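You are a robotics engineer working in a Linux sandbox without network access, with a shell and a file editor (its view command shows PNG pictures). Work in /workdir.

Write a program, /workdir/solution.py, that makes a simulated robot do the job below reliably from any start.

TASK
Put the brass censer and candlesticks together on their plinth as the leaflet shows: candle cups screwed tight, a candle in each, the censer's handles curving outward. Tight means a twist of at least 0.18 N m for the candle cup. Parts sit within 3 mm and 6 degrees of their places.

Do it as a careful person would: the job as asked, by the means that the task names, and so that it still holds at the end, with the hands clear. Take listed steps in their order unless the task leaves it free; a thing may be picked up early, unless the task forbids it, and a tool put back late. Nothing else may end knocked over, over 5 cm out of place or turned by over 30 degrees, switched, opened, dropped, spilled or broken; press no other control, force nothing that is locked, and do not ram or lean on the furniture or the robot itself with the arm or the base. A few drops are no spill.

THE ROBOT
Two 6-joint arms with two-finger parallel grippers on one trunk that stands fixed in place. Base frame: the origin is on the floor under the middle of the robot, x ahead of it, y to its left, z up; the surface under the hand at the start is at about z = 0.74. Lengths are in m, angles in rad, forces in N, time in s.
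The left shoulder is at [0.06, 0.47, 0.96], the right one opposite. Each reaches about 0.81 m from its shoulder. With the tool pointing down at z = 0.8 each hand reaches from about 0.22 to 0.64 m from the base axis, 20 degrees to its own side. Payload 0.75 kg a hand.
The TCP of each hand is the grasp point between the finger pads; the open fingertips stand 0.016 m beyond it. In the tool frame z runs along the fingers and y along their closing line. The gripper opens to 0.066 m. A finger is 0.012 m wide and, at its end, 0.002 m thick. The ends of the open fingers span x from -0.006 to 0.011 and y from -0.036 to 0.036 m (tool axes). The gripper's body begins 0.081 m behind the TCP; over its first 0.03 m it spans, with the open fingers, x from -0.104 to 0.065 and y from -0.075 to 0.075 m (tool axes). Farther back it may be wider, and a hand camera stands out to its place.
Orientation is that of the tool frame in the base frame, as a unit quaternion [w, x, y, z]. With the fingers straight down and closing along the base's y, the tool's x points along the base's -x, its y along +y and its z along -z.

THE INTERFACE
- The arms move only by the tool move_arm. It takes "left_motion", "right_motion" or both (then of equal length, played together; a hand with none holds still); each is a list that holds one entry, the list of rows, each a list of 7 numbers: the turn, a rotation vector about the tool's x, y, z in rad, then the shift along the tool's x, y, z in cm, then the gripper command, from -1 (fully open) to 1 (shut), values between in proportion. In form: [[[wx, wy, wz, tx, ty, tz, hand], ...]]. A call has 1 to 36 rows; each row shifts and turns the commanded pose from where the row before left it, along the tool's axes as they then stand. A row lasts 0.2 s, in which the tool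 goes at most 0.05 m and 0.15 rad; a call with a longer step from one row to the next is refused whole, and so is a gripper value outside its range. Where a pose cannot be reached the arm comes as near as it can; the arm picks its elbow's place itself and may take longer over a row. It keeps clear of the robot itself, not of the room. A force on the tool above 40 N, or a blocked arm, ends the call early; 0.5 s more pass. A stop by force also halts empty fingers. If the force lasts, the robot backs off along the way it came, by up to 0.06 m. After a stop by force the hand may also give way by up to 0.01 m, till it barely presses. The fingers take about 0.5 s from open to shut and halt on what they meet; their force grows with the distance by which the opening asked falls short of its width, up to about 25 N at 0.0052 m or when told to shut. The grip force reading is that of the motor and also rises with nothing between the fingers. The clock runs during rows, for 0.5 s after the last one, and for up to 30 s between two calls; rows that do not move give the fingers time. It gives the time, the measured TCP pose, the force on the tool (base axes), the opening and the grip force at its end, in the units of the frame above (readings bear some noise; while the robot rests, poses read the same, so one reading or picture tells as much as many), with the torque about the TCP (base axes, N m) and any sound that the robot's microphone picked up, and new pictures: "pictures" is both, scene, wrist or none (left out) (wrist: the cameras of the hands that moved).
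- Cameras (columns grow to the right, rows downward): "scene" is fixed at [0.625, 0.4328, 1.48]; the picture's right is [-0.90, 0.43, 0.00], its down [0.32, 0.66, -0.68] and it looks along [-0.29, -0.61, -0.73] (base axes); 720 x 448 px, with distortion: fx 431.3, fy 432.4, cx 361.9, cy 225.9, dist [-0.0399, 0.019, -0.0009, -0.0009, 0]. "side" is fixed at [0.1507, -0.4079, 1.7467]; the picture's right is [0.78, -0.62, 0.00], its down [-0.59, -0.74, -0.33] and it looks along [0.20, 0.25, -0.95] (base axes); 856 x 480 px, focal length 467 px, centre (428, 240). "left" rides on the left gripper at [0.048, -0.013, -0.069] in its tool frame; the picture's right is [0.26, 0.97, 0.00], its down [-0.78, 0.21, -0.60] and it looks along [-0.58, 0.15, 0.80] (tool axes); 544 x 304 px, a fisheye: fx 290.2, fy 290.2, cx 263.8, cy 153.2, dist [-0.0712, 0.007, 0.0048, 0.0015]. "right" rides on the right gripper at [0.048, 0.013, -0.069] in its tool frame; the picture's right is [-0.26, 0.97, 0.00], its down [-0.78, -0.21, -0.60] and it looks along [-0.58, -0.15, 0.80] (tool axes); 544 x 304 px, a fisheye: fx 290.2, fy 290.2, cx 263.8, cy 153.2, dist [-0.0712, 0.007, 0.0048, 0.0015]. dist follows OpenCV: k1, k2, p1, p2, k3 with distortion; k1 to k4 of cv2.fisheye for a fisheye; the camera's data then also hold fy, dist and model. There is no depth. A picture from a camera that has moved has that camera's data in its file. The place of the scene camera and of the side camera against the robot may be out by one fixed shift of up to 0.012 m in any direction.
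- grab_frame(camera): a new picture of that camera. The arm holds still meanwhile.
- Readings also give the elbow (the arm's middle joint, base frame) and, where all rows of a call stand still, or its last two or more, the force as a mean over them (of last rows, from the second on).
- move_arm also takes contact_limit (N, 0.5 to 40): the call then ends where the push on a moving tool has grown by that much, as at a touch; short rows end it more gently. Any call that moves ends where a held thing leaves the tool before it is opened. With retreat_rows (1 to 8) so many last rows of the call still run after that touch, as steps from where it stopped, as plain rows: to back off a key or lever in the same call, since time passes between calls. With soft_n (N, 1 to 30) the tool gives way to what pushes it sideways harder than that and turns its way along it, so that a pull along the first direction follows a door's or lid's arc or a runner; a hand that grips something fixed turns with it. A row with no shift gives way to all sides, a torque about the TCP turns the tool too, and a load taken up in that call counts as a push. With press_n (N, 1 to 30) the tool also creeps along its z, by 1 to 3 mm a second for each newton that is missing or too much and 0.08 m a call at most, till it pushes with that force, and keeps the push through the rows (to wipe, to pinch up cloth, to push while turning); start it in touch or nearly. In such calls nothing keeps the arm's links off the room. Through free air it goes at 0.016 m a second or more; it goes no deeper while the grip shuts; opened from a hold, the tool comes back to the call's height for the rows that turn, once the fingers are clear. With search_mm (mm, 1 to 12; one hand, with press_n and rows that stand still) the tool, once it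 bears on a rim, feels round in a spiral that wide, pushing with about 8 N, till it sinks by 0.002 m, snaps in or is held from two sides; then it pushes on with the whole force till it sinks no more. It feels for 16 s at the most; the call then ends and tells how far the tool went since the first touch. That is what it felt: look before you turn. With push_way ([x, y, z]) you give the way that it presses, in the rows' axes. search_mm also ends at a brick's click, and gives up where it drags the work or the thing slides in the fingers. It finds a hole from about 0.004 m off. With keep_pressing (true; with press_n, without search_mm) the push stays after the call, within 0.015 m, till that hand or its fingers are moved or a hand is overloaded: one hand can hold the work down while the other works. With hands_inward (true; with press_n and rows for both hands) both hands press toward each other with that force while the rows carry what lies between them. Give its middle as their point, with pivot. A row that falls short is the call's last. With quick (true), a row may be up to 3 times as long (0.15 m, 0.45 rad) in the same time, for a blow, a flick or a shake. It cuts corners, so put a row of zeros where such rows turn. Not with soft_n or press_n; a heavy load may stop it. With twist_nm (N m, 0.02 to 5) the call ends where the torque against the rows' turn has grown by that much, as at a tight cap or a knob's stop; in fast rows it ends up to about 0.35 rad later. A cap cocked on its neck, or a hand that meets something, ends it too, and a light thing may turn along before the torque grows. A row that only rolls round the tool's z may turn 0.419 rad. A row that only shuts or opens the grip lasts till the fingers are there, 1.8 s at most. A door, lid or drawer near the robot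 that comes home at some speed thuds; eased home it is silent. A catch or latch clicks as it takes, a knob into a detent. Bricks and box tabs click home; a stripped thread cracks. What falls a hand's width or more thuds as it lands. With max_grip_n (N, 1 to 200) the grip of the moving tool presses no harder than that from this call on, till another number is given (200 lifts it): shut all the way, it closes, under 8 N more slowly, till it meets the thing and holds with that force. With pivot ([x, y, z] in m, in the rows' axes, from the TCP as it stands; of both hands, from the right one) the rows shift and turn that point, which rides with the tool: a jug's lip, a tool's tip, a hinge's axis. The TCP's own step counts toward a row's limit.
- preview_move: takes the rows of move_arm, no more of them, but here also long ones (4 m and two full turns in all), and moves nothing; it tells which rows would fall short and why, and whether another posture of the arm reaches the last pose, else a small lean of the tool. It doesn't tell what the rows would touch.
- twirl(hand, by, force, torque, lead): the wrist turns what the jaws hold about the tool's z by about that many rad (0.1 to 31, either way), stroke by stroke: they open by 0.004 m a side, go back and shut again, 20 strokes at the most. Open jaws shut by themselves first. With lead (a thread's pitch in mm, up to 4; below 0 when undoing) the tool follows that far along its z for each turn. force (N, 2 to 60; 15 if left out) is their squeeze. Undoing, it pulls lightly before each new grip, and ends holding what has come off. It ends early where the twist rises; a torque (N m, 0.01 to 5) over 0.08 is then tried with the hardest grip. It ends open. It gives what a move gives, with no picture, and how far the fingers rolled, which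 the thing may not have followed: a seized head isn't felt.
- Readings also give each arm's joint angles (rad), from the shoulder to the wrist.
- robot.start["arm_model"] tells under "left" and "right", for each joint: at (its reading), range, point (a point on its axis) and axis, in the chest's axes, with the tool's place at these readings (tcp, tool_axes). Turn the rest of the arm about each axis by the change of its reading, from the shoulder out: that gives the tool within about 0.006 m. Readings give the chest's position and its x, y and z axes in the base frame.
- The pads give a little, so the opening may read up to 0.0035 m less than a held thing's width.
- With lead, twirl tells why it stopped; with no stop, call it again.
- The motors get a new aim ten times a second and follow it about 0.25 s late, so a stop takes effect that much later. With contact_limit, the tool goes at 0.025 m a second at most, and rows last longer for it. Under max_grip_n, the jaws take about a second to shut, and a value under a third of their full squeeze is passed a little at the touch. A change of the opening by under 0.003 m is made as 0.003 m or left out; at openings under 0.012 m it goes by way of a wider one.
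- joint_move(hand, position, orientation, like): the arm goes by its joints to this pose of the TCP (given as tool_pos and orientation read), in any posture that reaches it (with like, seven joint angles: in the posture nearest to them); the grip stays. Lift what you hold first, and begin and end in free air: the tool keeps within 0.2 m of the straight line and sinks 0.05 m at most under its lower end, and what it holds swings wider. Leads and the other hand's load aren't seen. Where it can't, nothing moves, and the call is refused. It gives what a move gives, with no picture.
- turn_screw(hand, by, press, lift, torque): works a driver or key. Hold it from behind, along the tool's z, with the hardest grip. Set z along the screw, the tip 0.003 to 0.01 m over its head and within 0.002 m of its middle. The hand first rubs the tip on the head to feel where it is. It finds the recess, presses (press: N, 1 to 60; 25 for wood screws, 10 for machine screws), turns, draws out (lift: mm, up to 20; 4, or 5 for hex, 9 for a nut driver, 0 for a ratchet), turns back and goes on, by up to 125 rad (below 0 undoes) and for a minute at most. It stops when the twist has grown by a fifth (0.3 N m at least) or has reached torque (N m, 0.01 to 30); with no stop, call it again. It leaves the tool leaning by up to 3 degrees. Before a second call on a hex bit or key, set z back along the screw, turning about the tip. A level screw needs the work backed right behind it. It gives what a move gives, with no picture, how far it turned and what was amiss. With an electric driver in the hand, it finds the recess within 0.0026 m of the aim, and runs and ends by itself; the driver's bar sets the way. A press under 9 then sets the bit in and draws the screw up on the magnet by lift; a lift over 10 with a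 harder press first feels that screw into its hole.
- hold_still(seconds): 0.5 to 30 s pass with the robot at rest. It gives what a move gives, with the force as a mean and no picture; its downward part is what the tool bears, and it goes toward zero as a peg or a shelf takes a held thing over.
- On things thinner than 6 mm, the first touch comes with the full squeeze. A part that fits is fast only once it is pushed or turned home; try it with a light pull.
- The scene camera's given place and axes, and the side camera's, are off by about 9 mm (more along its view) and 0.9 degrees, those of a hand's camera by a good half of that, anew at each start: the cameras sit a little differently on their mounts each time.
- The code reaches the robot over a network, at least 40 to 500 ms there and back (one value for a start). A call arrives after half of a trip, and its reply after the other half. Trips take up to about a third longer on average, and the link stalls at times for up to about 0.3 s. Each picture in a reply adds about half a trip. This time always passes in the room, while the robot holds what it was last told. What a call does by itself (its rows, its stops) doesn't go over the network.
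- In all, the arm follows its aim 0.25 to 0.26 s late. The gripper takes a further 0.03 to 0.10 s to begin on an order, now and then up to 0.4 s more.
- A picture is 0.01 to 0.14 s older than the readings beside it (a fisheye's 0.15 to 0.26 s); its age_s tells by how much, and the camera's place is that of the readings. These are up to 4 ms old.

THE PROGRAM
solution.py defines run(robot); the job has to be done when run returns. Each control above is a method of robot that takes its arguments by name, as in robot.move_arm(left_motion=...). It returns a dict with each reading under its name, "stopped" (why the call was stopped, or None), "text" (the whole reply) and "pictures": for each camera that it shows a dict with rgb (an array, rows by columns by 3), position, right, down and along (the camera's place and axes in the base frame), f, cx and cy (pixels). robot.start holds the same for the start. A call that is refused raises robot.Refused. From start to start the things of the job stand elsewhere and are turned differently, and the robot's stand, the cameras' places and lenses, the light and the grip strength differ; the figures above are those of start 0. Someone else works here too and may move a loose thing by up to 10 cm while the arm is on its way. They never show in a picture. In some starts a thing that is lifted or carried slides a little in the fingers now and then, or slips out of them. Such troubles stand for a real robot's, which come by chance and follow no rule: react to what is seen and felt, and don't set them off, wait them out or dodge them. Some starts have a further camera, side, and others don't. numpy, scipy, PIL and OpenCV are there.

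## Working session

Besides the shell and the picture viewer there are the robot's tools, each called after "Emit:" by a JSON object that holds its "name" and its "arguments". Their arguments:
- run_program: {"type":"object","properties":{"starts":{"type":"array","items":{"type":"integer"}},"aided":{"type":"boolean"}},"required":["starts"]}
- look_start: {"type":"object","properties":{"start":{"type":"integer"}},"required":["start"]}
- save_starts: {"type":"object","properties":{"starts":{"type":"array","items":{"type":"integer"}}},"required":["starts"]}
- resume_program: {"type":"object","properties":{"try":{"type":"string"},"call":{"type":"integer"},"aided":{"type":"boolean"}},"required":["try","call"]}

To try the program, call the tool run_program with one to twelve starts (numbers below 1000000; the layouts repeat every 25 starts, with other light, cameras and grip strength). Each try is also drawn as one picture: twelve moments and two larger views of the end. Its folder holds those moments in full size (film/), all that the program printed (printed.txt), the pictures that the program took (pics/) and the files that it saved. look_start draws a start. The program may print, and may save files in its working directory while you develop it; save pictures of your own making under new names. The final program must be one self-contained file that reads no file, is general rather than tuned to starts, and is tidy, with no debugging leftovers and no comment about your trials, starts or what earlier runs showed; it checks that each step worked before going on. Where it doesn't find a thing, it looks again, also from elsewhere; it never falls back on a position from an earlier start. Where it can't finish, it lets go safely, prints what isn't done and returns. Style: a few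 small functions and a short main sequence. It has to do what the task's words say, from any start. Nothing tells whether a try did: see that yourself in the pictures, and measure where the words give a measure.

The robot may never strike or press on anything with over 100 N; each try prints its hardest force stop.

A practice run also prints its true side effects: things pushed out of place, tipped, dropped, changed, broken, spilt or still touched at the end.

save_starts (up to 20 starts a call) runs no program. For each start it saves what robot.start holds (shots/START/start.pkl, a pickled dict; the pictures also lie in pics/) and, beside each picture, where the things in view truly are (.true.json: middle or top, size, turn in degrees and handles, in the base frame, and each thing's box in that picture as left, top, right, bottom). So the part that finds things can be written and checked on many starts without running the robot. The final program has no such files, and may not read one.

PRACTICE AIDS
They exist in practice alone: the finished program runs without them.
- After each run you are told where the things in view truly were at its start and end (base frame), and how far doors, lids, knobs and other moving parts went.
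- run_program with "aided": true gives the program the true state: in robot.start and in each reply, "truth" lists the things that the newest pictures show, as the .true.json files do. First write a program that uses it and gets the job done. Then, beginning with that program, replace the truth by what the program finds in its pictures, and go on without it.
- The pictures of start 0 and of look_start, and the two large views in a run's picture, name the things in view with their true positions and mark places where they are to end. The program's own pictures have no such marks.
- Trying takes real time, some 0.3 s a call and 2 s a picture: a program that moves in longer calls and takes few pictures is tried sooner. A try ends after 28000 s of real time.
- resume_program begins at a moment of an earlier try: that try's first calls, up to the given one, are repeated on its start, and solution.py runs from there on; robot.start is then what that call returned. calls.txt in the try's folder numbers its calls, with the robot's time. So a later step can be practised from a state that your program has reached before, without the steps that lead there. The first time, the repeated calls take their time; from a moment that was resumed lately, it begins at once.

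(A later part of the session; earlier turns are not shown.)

```bash
cd /workdir; cut -c1-170 runs/036_start168/dbg.txt | grep -v "travel\|line\|look [rl]"
```

```text
[126] state saved pedestal
[126] plan pedestal cost 0.0 0 0 plinth
[142] pick off [-0.19 -0.07  0.91]
[144] closed 15.7 30.3
[147] in hand True [-0.5  -0.46  0.15  0.33  0.4  -0.05] 15.7
[161] FORCED
[162]   down 0 1 [-3.68 -0.29  4.01  0.17 -0.23 -0.34]
[163]   down 1 1 [-3.68 -0.3   4.    0.13 -0.13 -0.33]
[164]   down 2 1 [-3.77 -0.27  3.9   0.08 -0.03 -0.23]
[165] SEARCH pedestal [[-0.0019, 0.0045, -0.0003]]
[165]   down 3 0 [-5.59  4.37  3.66 -0.17  0.04 -0.83]
[167] lowered pedestal 0 [-5.66  4.28  3.77 -0.73  0.54 -1.02]
[179]   down 0 0 [-0.33  0.88  4.25 -0.01  0.07 -0.05]
[180]   down 1 0 [-0.41  0.72  3.35 -0.06  0.16 -0.  ]
[181]   down 2 0 [-0.32  0.82  3.33 -0.06  0.17 -0.  ]
[183] lowered pedestal 1 [ 0.27  1.52  3.24 -0.02  0.06  0.1 ]
[190]   down 0 0 [-1.12 -0.37  5.68  0.12  0.42 -0.07]
[191]   down 0 0 [-1.19 -0.44  4.38  0.15  0.3   0.12]
[192]   down 1 0 [-1.18 -0.44  4.38  0.15  0.3   0.12]
[193]   down 2 0 [-0.97 -0.33  4.37  0.15  0.3   0.02]
[195] lowered pedestal 2 [-1.05 -0.51  4.34  0.01  0.41  0.02]
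[202]   down 0 True [ 0.79  0.83  6.74  0.23  0.01 -0.14]
[203]   down 0 True [ 0.18  0.45  5.04  0.23  0.   -0.04]
[204]   down 1 True [ 0.18  0.21  4.43  0.22 -0.   -0.05]
[205]   down 0 True [ 0.35  0.45  3.4   0.23  0.26 -0.03]
[206]   down 1 True [0.3  0.3  3.3  0.08 0.31 0.07]
[207]   down 2 True [0.32 0.83 2.4  0.12 0.2  0.06]
[209] lowered pedestal 3 [ 0.32  0.79  2.18 -0.06  0.33  0.17]
[213] left pedestal True [ 1.13  0.22 -0.43] 1.2
[213] state saved candlestick foot
[213] plan candlestick foot cost 0.0 0 0 plinth
[226] pick off [-0.45 -0.94 -2.16]
[228] closed 6.1 29.8
[231] in hand True [-0.1  -0.34  0.15  0.16  0.07  0.13] 6.1
[245] FORCED
[246]   down 0 1 [ 2.08 -2.43  6.06 -0.06  0.1  -0.03]
[247]   down 1 1 [ 1.62 -1.75  5.78  0.04  0.15  0.12]
[248]   down 2 1 [ 1.91 -1.96  5.55  0.04  0.15  0.12]
[249] SEARCH candlestick foot [[-0.0013, -0.0032, -0.0013]]
[249]   down 0 0 [-0.66 -5.47  4.51 -0.46  0.69 -0.8 ]
[251]   down 1 0 [-0.25 -4.98  4.53 -0.47  0.68 -0.75]
[252]   down 2 0 [-0.34 -4.66  4.5  -0.61  0.74 -0.63]
[254] stays candlestick foot [ 1.42  0.67  0.56  2.24 -3.2  -0.74] 46 58 53
[254] lowered candlestick foot 0 [-0.33 -4.67  4.47 -0.62  0.82 -0.73]
[256] stays candlestick foot [ 1.43  1.12  0.09  2.41 -2.97 -0.63] 40 57 54
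[258] stays candlestick foot [ 1.6   1.68 -1.13  2.4  -2.75 -0.66] 33 59 56
[262]   down 0 0 [-0.92 -0.51  6.27 -0.24  0.03  0.08]
[263]   down 0 0 [-1.01 -2.07  4.75 -0.44  0.19  0.08]
[264]   down 1 0 [-0.91 -2.27  4.64 -0.44  0.19  0.08]
[265]   down 2 0 [-0.8  -2.15  4.63 -0.44  0.19  0.08]
[267] stays candlestick foot [ 0.82  1.41 -0.82  2.22 -2.49 -0.66] 28 60 55
[267] lowered candlestick foot 1 [-0.39 -2.22  5.   -0.39  0.26  0.15]
[269] stays candlestick foot [ 0.95  1.02 -0.09  2.25 -2.64 -0.66] 61 58 53
[271] stays candlestick foot [ 0.93  0.87  0.22  2.23 -2.79 -0.78] 64 59 56
[278]   down 0 0 [ 0.09 -1.98  5.63 -0.34  0.21 -0.27]
[279]   down 1 0 [-0.21 -2.27  4.92 -0.39  0.32 -0.27]
[280]   down 2 0 [-0.28 -2.35  4.92 -0.44  0.42 -0.27]
[282] lowered candlestick foot 2 [-0.09 -2.28  5.16 -0.27  0.23 -0.17]
[284] stays candlestick foot [ 1.07  0.87 -0.4   2.19 -2.65 -0.5 ] 61 57 53
[286] stays candlestick foot [ 1.06  0.94 -0.35  2.17 -2.83 -0.59] 67 62 60
[290]   down 0 True [ 1.09  0.28  5.81 -0.18 -0.13 -0.09]
[291]   down 1 True [ 1.5   0.49  5.39 -0.03 -0.2  -0.09]
[292]   down 2 True [ 1.6   0.48  5.41 -0.03 -0.2  -0.09]
[293] SEARCH candlestick foot [[-0.0004, -0.0011, -0.0008]]
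[293]   down 3 0 [ 0.72 -1.11  4.48 -0.43  0.13 -0.34]
[295] MOVED candlestick foot [ 4.08  5.34  1.38  5.09 -4.46 -1.37] 67 57 44
[295] lowered candlestick foot 3 [ 4.95  4.4   5.7   4.76 -4.17 -1.56]
[297] stays candlestick foot [-1.07 -0.84  1.47 -1.86  1.91 -1.27] 29 59 57
[303]   down 0 True [ 0.04  0.4   5.8   0.24  0.19 -0.88]
[304]   down 1 True [-0.06  0.4   5.7   0.24  0.19 -0.88]
[305]   down 2 True [-0.22  0.22  5.71  0.19  0.29 -0.88]
[306] SEARCH candlestick foot [[-0.0002, 0.0013, -0.0026]]
[306]   down 0 0 [-1.08  1.15  3.02 -0.1   0.67 -0.47]
[308]   down 1 0 [-0.4   1.24  3.01 -0.16  0.52 -0.46]
[309]   down 2 0 [-0.38  1.13  3.01 -0.16  0.52 -0.46]
[311] MOVED candlestick foot [ 3.83  4.81  2.08  3.2  -2.75 -1.3 ] 31 61 47
[311] lowered candlestick foot 4 [ 3.12  6.12  5.22  3.07 -2.01 -1.59]
[313] stays candlestick foot [-0.85 -0.85  1.11 -1.57  2.   -1.67] 31 61 59
[322]   down 0 True [ 0.36 -1.34  5.93 -0.15  0.3  -0.65]
[323]   down 1 True [-0.66 -1.63  5.53 -0.31  0.36 -0.64]
[324]   down 2 True [-0.64 -1.87  5.64 -0.46  0.41 -0.64]
[325] SEARCH candlestick foot [[0.0012, 0.0029, -0.0032]]
[325]   down 0 0 [ 0.43  0.14  2.62 -1.04  0.51 -0.86]
[327]   down 1 0 [ 1.12  0.11  2.57 -1.13  0.22 -0.75]
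[328]   down 2 0 [ 1.21  0.2   2.57 -1.23  0.16 -0.73]
[330] MOVED candlestick foot [ 2.64  3.22  3.91  1.5  -0.95 -3.19] 39 76 55
[330] lowered candlestick foot 5 [ 3.37  3.8   6.64  0.29 -0.8  -3.59]
[334] left candlestick foot True [1.88 1.95 4.77] 2.0
[334] TROUBLE the candlestick foot does not sit in its place
[334] state saved candlestick foot
[334] plan candlestick foot cost 0.1 2 0 plinth
[346] pick off [-0.65  0.08  0.42]
[348] closed 6.1 30.0
[349] stays candlestick foot [ 0.67  0.69 -0.43  3.98 -3.57  0.19] 39 76 68
[351] stays candlestick foot [ 1.02  0.77 -0.39  2.31 -3.01 -0.04] 64 77 74
[351] in hand True [ 0.23  0.18  0.17 -0.65 -1.81 -0.17] 6.1
[356] stays candlestick foot [ 1.01  0.7  -0.93  2.14 -2.7   0.13] 72 76 73
[365]   down 0 0 [0.91 0.5  6.84 0.2  0.08 0.17]
[366]   down 0 0 [0.58 0.13 4.02 0.11 0.29 0.26]
[367]   down 0 0 [-0.16 -0.54  2.23  0.01  0.49  0.15]
[368]   down 1 0 [-0.05 -0.88  1.9  -0.1   0.45 -0.  ]
[369]   down 2 0 [-0.05 -0.88  1.8  -0.1   0.45 -0.  ]
[371] lowered candlestick foot 0 [-0.3  -0.94  1.72 -0.14  0.57  0.03]
[375] left candlestick foot True [-0.03 -0.39  1.2 ] 0.2
[375] state saved candlestick foot
[375] near left candlestick foot cost 0.0 (0, 0, array([0.29, 0.  , 0.74]))
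[389] pick off [-0.62 -0.02  0.1 ]
[391] closed 6.1 30.2
[394] in hand True [-0.71  0.29 -0.32 -0.29 -0.43  0.42] 6.1
[405]   down 0 0 [-0.9   1.22  5.05  0.31 -0.16  0.19]
[406]   down 0 0 [-1.47  1.89  2.85  0.47 -0.12  0.19]
[407]   down 1 0 [-1.72  2.12  2.15  0.54 -0.03  0.2 ]
[408]   down 2 0 [-2.79  2.64  1.86  0.62  0.33  0.2 ]
[410] lowered candlestick foot 0 [-2.16  1.48  2.18 -0.07 -0.01  0.31]
[414] plan candlestick foot cost 0.0 0 0 plinth
[431] pick off [-0.12 -0.02 -2.54]
[433] closed 6.1 30.2
[436] in hand True [ 0.02  0.21 -0.05 -0.14  0.01 -0.12] 6.1
[452] FORCED
[453]   down 0 1 [ 3.25  2.93 12.65  0.07 -0.58  0.09]
[454]   down 0 1 [ 2.52  2.52 10.15 -0.07 -0.26  0.09]
[455]   down 0 1 [ 1.76  2.21  7.45 -0.32  0.01  0.08]
[456]   down 0 1 [ 1.29  2.12  4.93 -0.27  0.17 -0.03]
[457]   down 1 1 [ 1.37  2.02  4.83 -0.27  0.17 -0.02]
[458]   down 2 1 [ 1.38  1.59  4.73 -0.42  0.22 -0.02]
[459] STOP move_arm stopped in row 2 (right hand): it sank and bears again, or is held from two sides; the commanded pose is now the measured one
[459] SEARCH candlestick foot [[0.0001, -0.0015, -0.0055]]
[459]   down 0 0 [ 1.78  0.61 -0.94 -0.4   0.12 -0.31]
[461]   down 1 0 [ 1.79  0.63 -0.8  -0.39  0.12 -0.3 ]
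[462]   down 2 0 [ 1.89  0.53 -0.9  -0.39  0.12 -0.3 ]
[464] lowered candlestick foot 0 [ 1.69  0.17 -0.6  -0.52  0.01 -0.29]
[468] left candlestick foot True [ 1.67  0.28 -0.55] 0.4
```

```bash
cd /workdir; python build.py final; python tmp/unused.py; awk 'length>120{print FILENAME": "FNR": "length}' solution.py; grep -nE "dbg|open\(|pickle|savez|print\(|truth|import " solution.py; python -m pyflakes solution.py 2>&1 | head; cat src/a_geom.py; sed -n 60,160p src/f_world.py
```

```text
2087 lines
long insert 37
unused local run_down drags
unused arg run_down drags
unused def run
6:from dataclasses import dataclass
7:from itertools import product
9:import cv2
10:import numpy as np
11:from scipy.linalg import block_diag
12:from scipy.spatial import ConvexHull, KDTree
13:from scipy.spatial.transform import Rotation
2075:        print(trouble)
2087:        print('Not done:', ', '.join(lacking) or 'the last check')
python3.13: No module named pyflakes
"""Puts the brass altar set together on its plinth, in the leaflet's order.

The hand cameras do the measuring: the edges of known shapes are fitted to each picture, and one
filter keeps the parts' places together with the errors of the arms' readings.
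"""
from dataclasses import dataclass
from itertools import product

import cv2
import numpy as np
from scipy.linalg import block_diag
from scipy.spatial import ConvexHull, KDTree
from scipy.spatial.transform import Rotation

MM = 0.001
DEG = np.pi / 180
UP = np.array([0.0, 0.0, 1.0])


# ---------------------------------------------------------------- poses

def frame(place=(0, 0, 0), turn=(0, 0, 0)):
    """A pose from a place and a rotation vector or matrix."""
    pose = np.eye(4)
    pose[:3, :3] = turn if np.ndim(turn) == 2 else cv2.Rodrigues(np.array(turn, float))[0]
    pose[:3, 3] = place
    return pose


def inverse(pose):
    return frame(-pose[:3, :3].T @ pose[:3, 3], pose[:3, :3].T)


def apply(pose, points):
    return np.asarray(points) @ pose[:3, :3].T + pose[:3, 3]


def rotvec(matrix):
    return Rotation.from_matrix(matrix).as_rotvec()


def nudged(pose, step):
    """The pose shifted and turned about its own origin, both in the outer axes."""
    return frame(pose[:3, 3] + step[:3], frame(turn=step[3:])[:3, :3] @ pose[:3, :3])


def raised(pose, height):
    return frame(UP * height) @ pose


def turned(pose, period):
    """The pose turned about its z by each multiple of the period, or finely all round."""
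    return [pose @ frame(turn=UP * turn) for turn in np.arange(0, 2 * np.pi - 0.1, period or 15 * DEG)]


def gap(goal, pose):
    """The step that nudges pose into goal."""
    return np.r_[goal[:3, 3] - pose[:3, 3], rotvec(goal[:3, :3] @ pose[:3, :3].T)]


def turn_onto(start, end):
    """The least rotation that brings one direction onto another."""
    return Rotation.align_vectors([end], [start])[0].as_matrix()


def heading(pose):
    return np.arctan2(pose[1, 0], pose[0, 0])


def lean(pose):
    return np.arccos(np.clip(pose[2, 2], -1, 1))


def length(vectors):
    return np.linalg.norm(vectors, axis=-1)


def unit(vectors):
    return vectors / np.maximum(length(vectors), 1e-12)[..., None]


    def reset(self, node, spread):
        """Forgets what was known of a thing or an arm, but for this spread."""
        if node not in self.slots:
            self.slots[node] = slice(len(self.cov), len(self.cov) + len(spread))
            self.cov = block_diag(self.cov, spread)
        self.fade(self.slots[node], 0, spread)

    def fade(self, slot, kept, spread):
        self.cov[slot] *= kept
        self.cov[:, slot] *= kept
        self.cov[slot, slot] += spread

    def loosen(self, body, spread):
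        self.fade(self.slots[body], 1, spread)

    def put(self, body, parent, pose, spread):
        """Notes that a body is now on that parent."""
        body.parent, body.local = parent, pose if parent is None else inverse(parent.pose) @ pose
        self.reset(body, spread)
        if body not in self.bodies:
            self.bodies.append(body)
        return body

    def forget(self, body):
        if body.sightings > 1:
            self.lost[body.kind] = body.place
        self.bodies = [b for b in self.bodies if b is not body and not b.rests_on(body)]

    def of_kind(self, kind):
        return [body for body in self.bodies if body.kind is kind]

    def in_sight(self, body):
        """Whether the newest picture showed the body or, unless it showed it missing, something joined to it."""
        return body.seen or body.misses < 2 and any(b.seen for b in self.bodies if b.root is body.root)

    def motion(self, node, point):
        """How a point that rides on the node moves with each of the unknowns."""
        rows = np.zeros((6, len(self.cov)))
        while node is not None:
            rows[:, self.slots[node]] = node.motion(point)
            node = node.parent
        return rows

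    def expect(self, arm, view, body):
        """How a body's pose before the camera moves with the unknowns, its spread, and what may hide the body."""
        view.pose = arm.camera
        link = self.motion(body, body.place) - self.motion(arm, body.place)
        ray = body.place - view.eye
        noise = spread_of(0.1 + 0.7 * length(ray), 0.02 / body.kind.shape.size)
        noise[:3, :3] += np.outer(ray, ray) * 0.004 ** 2
        others = [arm.pads() if body.parent is arm else arm.fingers()] + [b for b in self.bodies if b is not body]
        return link, link @ self.cov @ link.T + noise, others

    def allow(self, arm, view, body, shift):
        """Loosens a body by the spread shift if the view shows that it has moved."""
        _, tight, others = self.expect(arm, view, body)
        wide = tight + body.motion(body.place) @ shift @ body.motion(body.place).T
        found = fit(view, body.kind, body.pose, wide, others)
        if found and found.good and found.evidence(wide) - found.evidence(tight) > 15:
            unmoved = fit(view, body.kind, body.pose, tight, others)
            dbg('MOVED' if not unmoved or found.met > unmoved.met + 0.09 else 'stays', body.kind.name, gap(found.pose, body.pose) * U, round(found.evidence(wide) - found.evidence(tight)), round(found.met * 100), unmoved and round(unmoved.met * 100))
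            if not unmoved or found.met > unmoved.met + 0.09:
                self.loosen(body, shift)
                body.doubted = length(apply(found.pose, body.kind.shape.dots) - body.dots).max() > 6 * MM

    def measure(self, arm, view, body):
        """Fits one body to the view and learns from it."""
        link, spread, others = self.expect(arm, view, body)
        found = fit(view, body.kind, body.pose, spread, others)
        body.found = found  # dbg
        body.seen, body.gone = found and found.good, found and found.blank
        body.misses = 0 if body.seen else body.misses + (found is not None)
        if body.seen:
            gain = self.cov @ link.T @ np.linalg.inv(np.eye(6) + found.info @ spread)
            step = gain @ found.told
            self.cov = self.cov - gain @ found.info @ link @ self.cov
            self.cov = (self.cov + self.cov.T) / 2
            for node, slot in self.slots.items():
                node.correct(step[slot])
            view.pose = arm.camera
            body.sightings += 1
        return body.seen

    def study(self, arm, view):
        """Fits all bodies to the view: first what is in the hand, then the large and the well known."""
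        def order(body):
            size = body.kind.shape.size / length(body.place - view.eye)
            doubt = np.sqrt(np.trace(self.cov[self.slots[body], self.slots[body]][:3, :3]))
            return body.parent is not arm, -size / (doubt + 3 * MM)

        for body in sorted(self.bodies, key=order):
            body.seen = body.gone = None
            if length(body.place - view.eye) < 0.4 + body.kind.shape.size / 2:
                self.measure(arm, view, body)
```

```bash
cd /workdir; cat src/d_view.py src/e_fit.py; grep -n "#" solution.py | grep -v -- "-----"
```

```text
# ---------------------------------------------------------------- pictures

def ramp(value, zero, one):
    return np.clip((value - zero) / (one - zero), 0, 1)


def matter_maps(colour):
    """For each material, how much each pixel looks like it."""
    red, green, blue = np.moveaxis(colour + 4, -1, 0)
    warm, yellow = np.log(red / green), np.log(green / blue)
    brass = np.maximum(ramp(yellow, 0.55, 0.75), ramp(green, 238, 252))
    wood = ramp(yellow, 0.12, 0.25) * ramp(warm, 0.55, 0.4)
    table = np.percentile(green[wood > 0.9], 70) if (wood > 0.9).any() else 1
    return dict(brass=cv2.morphologyEx(brass, cv2.MORPH_CLOSE, np.ones((3, 3))),
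                wax=ramp(warm, 0.5, 1.15) * ramp(yellow, 0.7, 0.5),
                wood=wood * ramp(yellow, 0.75, 0.6),
                rosewood=np.maximum(1 - wood, ramp(green / np.float32(table), 0.6, 0.4)),
                cloth=ramp(warm, 0.2, 0.35) * ramp(yellow, 0.28, 0.2),
                paper=ramp(np.maximum(warm, yellow), 0.2, 0.14) * ramp(green / np.float32(table), 0.7, 0.85))


class View:
    """A picture with its lens, its colour gradients and the camera's pose as far as it is known."""

    def __init__(self, picture, pose):
        self.lens, self.pose, self.fingers = picture, pose, None
        self.colour = cv2.GaussianBlur(picture['rgb'].astype(np.float32), (0, 0), 0.7)
        self.slopes = [cv2.Scharr(self.colour, -1, *order, scale=1 / 32) for order in ((1, 0), (0, 1))]
        self.matter = matter_maps(self.colour)
        self.size = np.array(self.colour.shape[1::-1])

    @property
    def eye(self):
        return self.pose[:3, 3]

    def project(self, points):
        """The pixels at which points show."""
        lens = self.lens
        points = (points - self.eye) @ self.pose[:3, :3]
        off_axis = np.maximum(length(points[..., :2]), 1e-9)
        angle = np.arctan2(off_axis, points[..., 2])
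        bent = angle * np.polyval([*lens['dist'][::-1], 1], np.minimum(angle, 1.3) ** 2)
        return points[..., :2] * (bent / off_axis)[..., None] * [lens['f'], lens['fy']] + [lens['cx'], lens['cy']]

    def sample(self, image, pixels):
        pixels = pixels.astype(np.float32)
        return cv2.remap(image, pixels, None, cv2.INTER_LINEAR, borderMode=cv2.BORDER_REPLICATE)

    def shows(self, points):
        pixels = self.project(points)
        return ((pixels > 4) & (pixels < self.size - 5)).all(-1)

    def contrast(self, pixels, normals):
        """How strongly the colour changes along the normals."""
        across, down = (self.sample(slope, pixels) for slope in self.slopes)
        return length(across * normals[..., :1] + down * normals[..., 1:])

    def steps(self, pixels, normals, reach):
        """Edges on the normal through each pixel: offsets, and strengths from 0 to 1."""
        offsets = np.arange(-reach - 1, reach + 1.01, 0.5)
        line = pixels[:, None] + offsets[:, None] * normals[:, None]
        aside = normals[:, None, ::-1] * [1, -1]
        profile = sum(self.contrast(line + shift * aside, normals[:, None]) for shift in (-1.2, 0, 1.2)) / 3
        before, middle, after = profile[:, :-2], profile[:, 1:-1], profile[:, 2:]
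        peak = (middle > before) & (middle >= after)
        shift = 0.25 * (before - after) / np.minimum(before - 2 * middle + after, -1e-6)
        strength = np.maximum(middle - 2.5, 0)
        strength = peak * strength / (strength + 8)
        best = np.argsort(-strength, 1)[:, :6]
        return [np.take_along_axis(a, best, 1) for a in (offsets[1:-1] + np.clip(shift, -0.5, 0.5), strength)]


# ---------------------------------------------------------------- fitting a shape to a picture

def spread_of(shift, turn):
    """A pose's covariance from its deviations in mm and degrees, one for all three axes or one each."""
    return np.diag(np.r_[np.full(3, MM) * shift, np.full(3, DEG) * turn] ** 2)


def lever(points):
    """How points, given from a centre, move with a nudge about that centre."""
    turning = np.swapaxes(np.cross(np.eye(3), points[..., None, :]), -1, -2)
    return np.concatenate([np.broadcast_to(np.eye(3), turning.shape), turning], -1)


def hidden(eye, points, things):
    """Which points the things hide from the eye."""
    result = np.zeros(len(points), bool)
    for thing in things:
        if not result.all():
            result[~result] = thing.hides(eye, points[~result])
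    return result


class Trace:
    """The edges that a thing should show in a view, and how their pixels move when it is nudged."""

    def __init__(self, view, kind, pose, others, most=240):
        self.view, self.kind, shape = view, kind, kind.shape
        eye = apply(inverse(pose), view.eye)
        point, tangent, outward, contour, crease = shape.outline(eye)
        keep = np.flatnonzero((contour | crease) & view.shows(apply(pose, point)))
        stride = 1 + len(keep) // (2 * most)
        keep = keep[::stride]
        keep = keep[~shape.hides(eye, point[keep])]
        keep = keep[~hidden(view.eye, apply(pose, point[keep]), others)]
        beyond = point[keep] + 1.5 * MM * unit(outward[keep])
        beyond += 0.1 * unit(beyond - eye)
        alike = [other for other in others if other.kind and other.kind.matter == kind.matter]
        self.rim = contour[keep] & ~shape.hides(eye, beyond) & ~hidden(view.eye, apply(pose, beyond), alike)
        self.weight = np.where(contour[keep], 1, 0.5)
        points = apply(pose, point[keep])
        self.pixels = view.project(points)
        slopes = np.stack([view.project(points + 1e-5 * axis) - self.pixels for axis in np.eye(3)], -1) / 1e-5
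        along, out = (np.einsum('nij,nj->ni', slopes, v[keep] @ pose[:3, :3].T) for v in (tangent, outward))
        self.normals = unit(along)[:, ::-1] * [1, -1]
        self.normals *= np.where((self.normals * out).sum(1) < 0, -1, 1)[:, None]
        self.motion = slopes @ lever(points - pose[:3, 3])
        self.across = np.einsum('ni,nij->nj', self.normals, self.motion)
        self.extent = (length(along) * shape.pitch * stride)[self.rim].sum()

    def border(self, pixels, normals, margin):
        """How much the thing's material lies inside the pixels and not outside."""
        inside, outside = (self.view.sample(self.view.matter[self.kind.matter], pixels + side * margin * normals)
                           for side in (-1, 1))
        return inside * (1 - outside)

    def rate(self, nudges, margin):
        """How well the rim lies on the picture after each nudge."""
        some = np.flatnonzero(self.rim)[::1 + self.rim.sum() // 70]
        pixels = self.pixels[some] + np.einsum('nij,kj->kni', self.motion[some], nudges)
        contrast = self.view.contrast(pixels, self.normals[some])
        return (self.border(pixels, self.normals[some], margin) + 0.5 * contrast / (contrast + 10)).mean(1)

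    def doubt(self, spread):
        """How far the edges may be off, in pixels."""
        return np.sqrt(((self.across @ spread) * self.across).sum(1).mean())

    def seek(self, spread, count=700):
        """The best of many nudges within the spread, drawn ever closer round the best so far."""
        values, vectors = np.linalg.eigh(spread)
        root, best, scale = vectors * np.sqrt(np.maximum(values, 0)), np.zeros(6), 1.3
        draws, doubt = np.random.default_rng(0), self.doubt(spread)
        while scale * doubt > 1:
            tries = np.vstack([best, best + scale * draws.normal(size=(count, 6))])
            margin = np.clip(0.5 * scale * doubt, 2, max(2, self.extent / 40))
            best = tries[np.argmax(self.rate(tries @ root.T, margin) - 0.004 * (tries ** 2).sum(1))]
            scale /= 2.2
        return root @ best

    def settle(self, spread, offset, blurs):
        """Draws the edges onto the picture's; offset is how far the pose is already from the expected one.

        Gives the further nudge, what the picture tells about it (matrix and vector) and the share of the
        edges that were met. A seventh unknown takes up a rim that shows a little too wide or too narrow.
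        """
        found, strength = self.view.steps(self.pixels, self.normals, max(3, round(2.5 * blurs[0])))
        pixels = self.pixels[:, None] + found[..., None] * self.normals[:, None]
        border = self.border(pixels, self.normals[:, None], 2)
        strength = strength * np.where(self.rim[:, None], 0.25 + 0.75 * border, 0.6)
        design, nudge = np.c_[self.across, self.rim], np.zeros(7)
        for blur in blurs:
            pull = strength * np.exp(-0.5 * ((found - (design @ nudge)[:, None]) / blur) ** 2)
            met = pull.sum(1) / (pull.sum(1) + 0.1)
            weighted = design.T * met * self.weight / max(1, len(met) / 80) / (0.5 * blur) ** 2
            matrix = weighted @ design + np.diag([0] * 6 + [1 / 0.4 ** 2])
            vector = weighted @ ((pull * found).sum(1) / (pull.sum(1) + 1e-9))
            link = matrix[:6, 6] / matrix[6, 6]
            info, told = matrix[:6, :6] - np.outer(link, matrix[6, :6]), vector[:6] - link * vector[6]
            told = told + info @ offset
            nudge[:6] = spread @ np.linalg.solve(np.eye(6) + info @ spread, told) - offset
            nudge[6] = (vector[6] - matrix[6, :6] @ nudge[:6]) / matrix[6, 6]
        return nudge[:6], info, told, np.average(met, weights=self.weight * (1 + self.rim))


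@dataclass
class Fit:
    pose: np.ndarray
    info: np.ndarray
    told: np.ndarray
    met: float          # the share of the edges that were met
    border: float       # the share of the rim at which the material ends
    extent: float       # the rim's length in pixels
    score: float

    @property
    def good(self):
        return bool(self.met > 0.55 and self.border > 0.2)

    @property
    def blank(self):
        return bool(self.met + 3 * self.border < 0.5)

    def evidence(self, spread):
        """The picture's log-likelihood if the expected pose has this spread."""
        mixed = np.eye(6) + self.info @ spread
        return (self.told @ spread @ np.linalg.solve(mixed, self.told) - np.linalg.slogdet(mixed)[1]) / 2


def refine(view, kind, expected, spread, others, pose):
    """Settles a thing's edges from a pose on; None where too little of it shows."""
    for blurs in ((2.5, 2.5, 2, 2, 1.5, 1.5), (1.5, 1.2, 1.2, 1, 1, 1)):
        trace = Trace(view, kind, pose, others)
        if trace.rim.sum() < 10:
            return None
        nudge, info, told, met = trace.settle(spread, gap(pose, expected), blurs)
        pose = nudged(pose, nudge)
    border = trace.border((trace.pixels + trace.motion @ nudge)[None], trace.normals, 2.5)[0, trace.rim].mean()
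    off = gap(pose, expected)
    return Fit(pose, info, told, met, border, trace.extent,
               met + 0.3 * border - 0.002 * off @ np.linalg.solve(spread, off))


def fit(view, kind, expected, spread, others):
    """Fits a thing near its expected pose; None where too little of it would show."""
    trace = Trace(view, kind, expected, others)
    if trace.rim.sum() < 10 or trace.extent < max(40, 10 * trace.doubt(spread)):
        return None
    starts = [expected] + ([nudged(expected, trace.seek(spread))] if trace.doubt(spread) > 1.5 else [])
    fits = [found for start in starts if (found := refine(view, kind, expected, spread, others, start))]
    return max(fits, key=lambda found: found.score, default=None)


233:    period: float = 0       # the least turn that leaves it the same; 0 for a round thing
235:    grip: tuple = (0, 0)    # the x and z at which the fingers take it
236:    width: float = 0        # its width there
237:    flats: tuple = ()       # unless it is round, the ways to take it: bearing (degrees), x, z and a drawback
238:    bearer: object = None   # the kind on which it goes
239:    seat: tuple = (0, 0)    # its x and z there
240:    entry: float = 0        # how far above its seat it first meets its bearer
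241:    thread: float = 0       # how far it is screwed down from its seat
488:    met: float          # the share of the edges that were met
489:    border: float       # the share of the rim at which the material ends
490:    extent: float       # the rim's length in pixels
543:        self.seen = None        # in the newest picture: True, False, or None if it was out of sight
544:        self.gone = False       # whether that picture showed nothing like it in its place
545:        self.doubted = False    # whether it has to be found anew
547:        self.origin = None      # its parent and pose before it was last picked up
584:        self.back = 0.5         # the farthest x of any thing
585:        self.pegs = []          # points on the pegs that hold parts on the trays
586:        self.trays = []         # the x and y of the trays' middles
587:        self.balks = []         # poses in which a hand failed to take a part
588:        self.lost = {}          # for each kind, where one was when it went missing
688:PAD = np.array([2.5, 0, 8]) * MM    # where the fingers hold best, in the hand's frame
742:        self.low[2], self.low[4] = 0.48, 0.3        # short of the stretched elbow and the straight wrist
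1058:STAND = (0.176, 0.836)  # the x and z of the front edge of the robot's stand
1772:TIGHT = 0.18                        # N m
1773:FIRM = np.array([2, 0, 0]) * MM     # how far off the wrist's axis, toward the pads' middle, a caught cup is held
```

```bash
cd /workdir; rm -rf tmp/src_037; cp -r src tmp/src_037; cp solution.py tmp/final_037.py; md5sum solution.py
```

```text
5d50030bdf7bb69de3d4b9a64944acd8  solution.py
```

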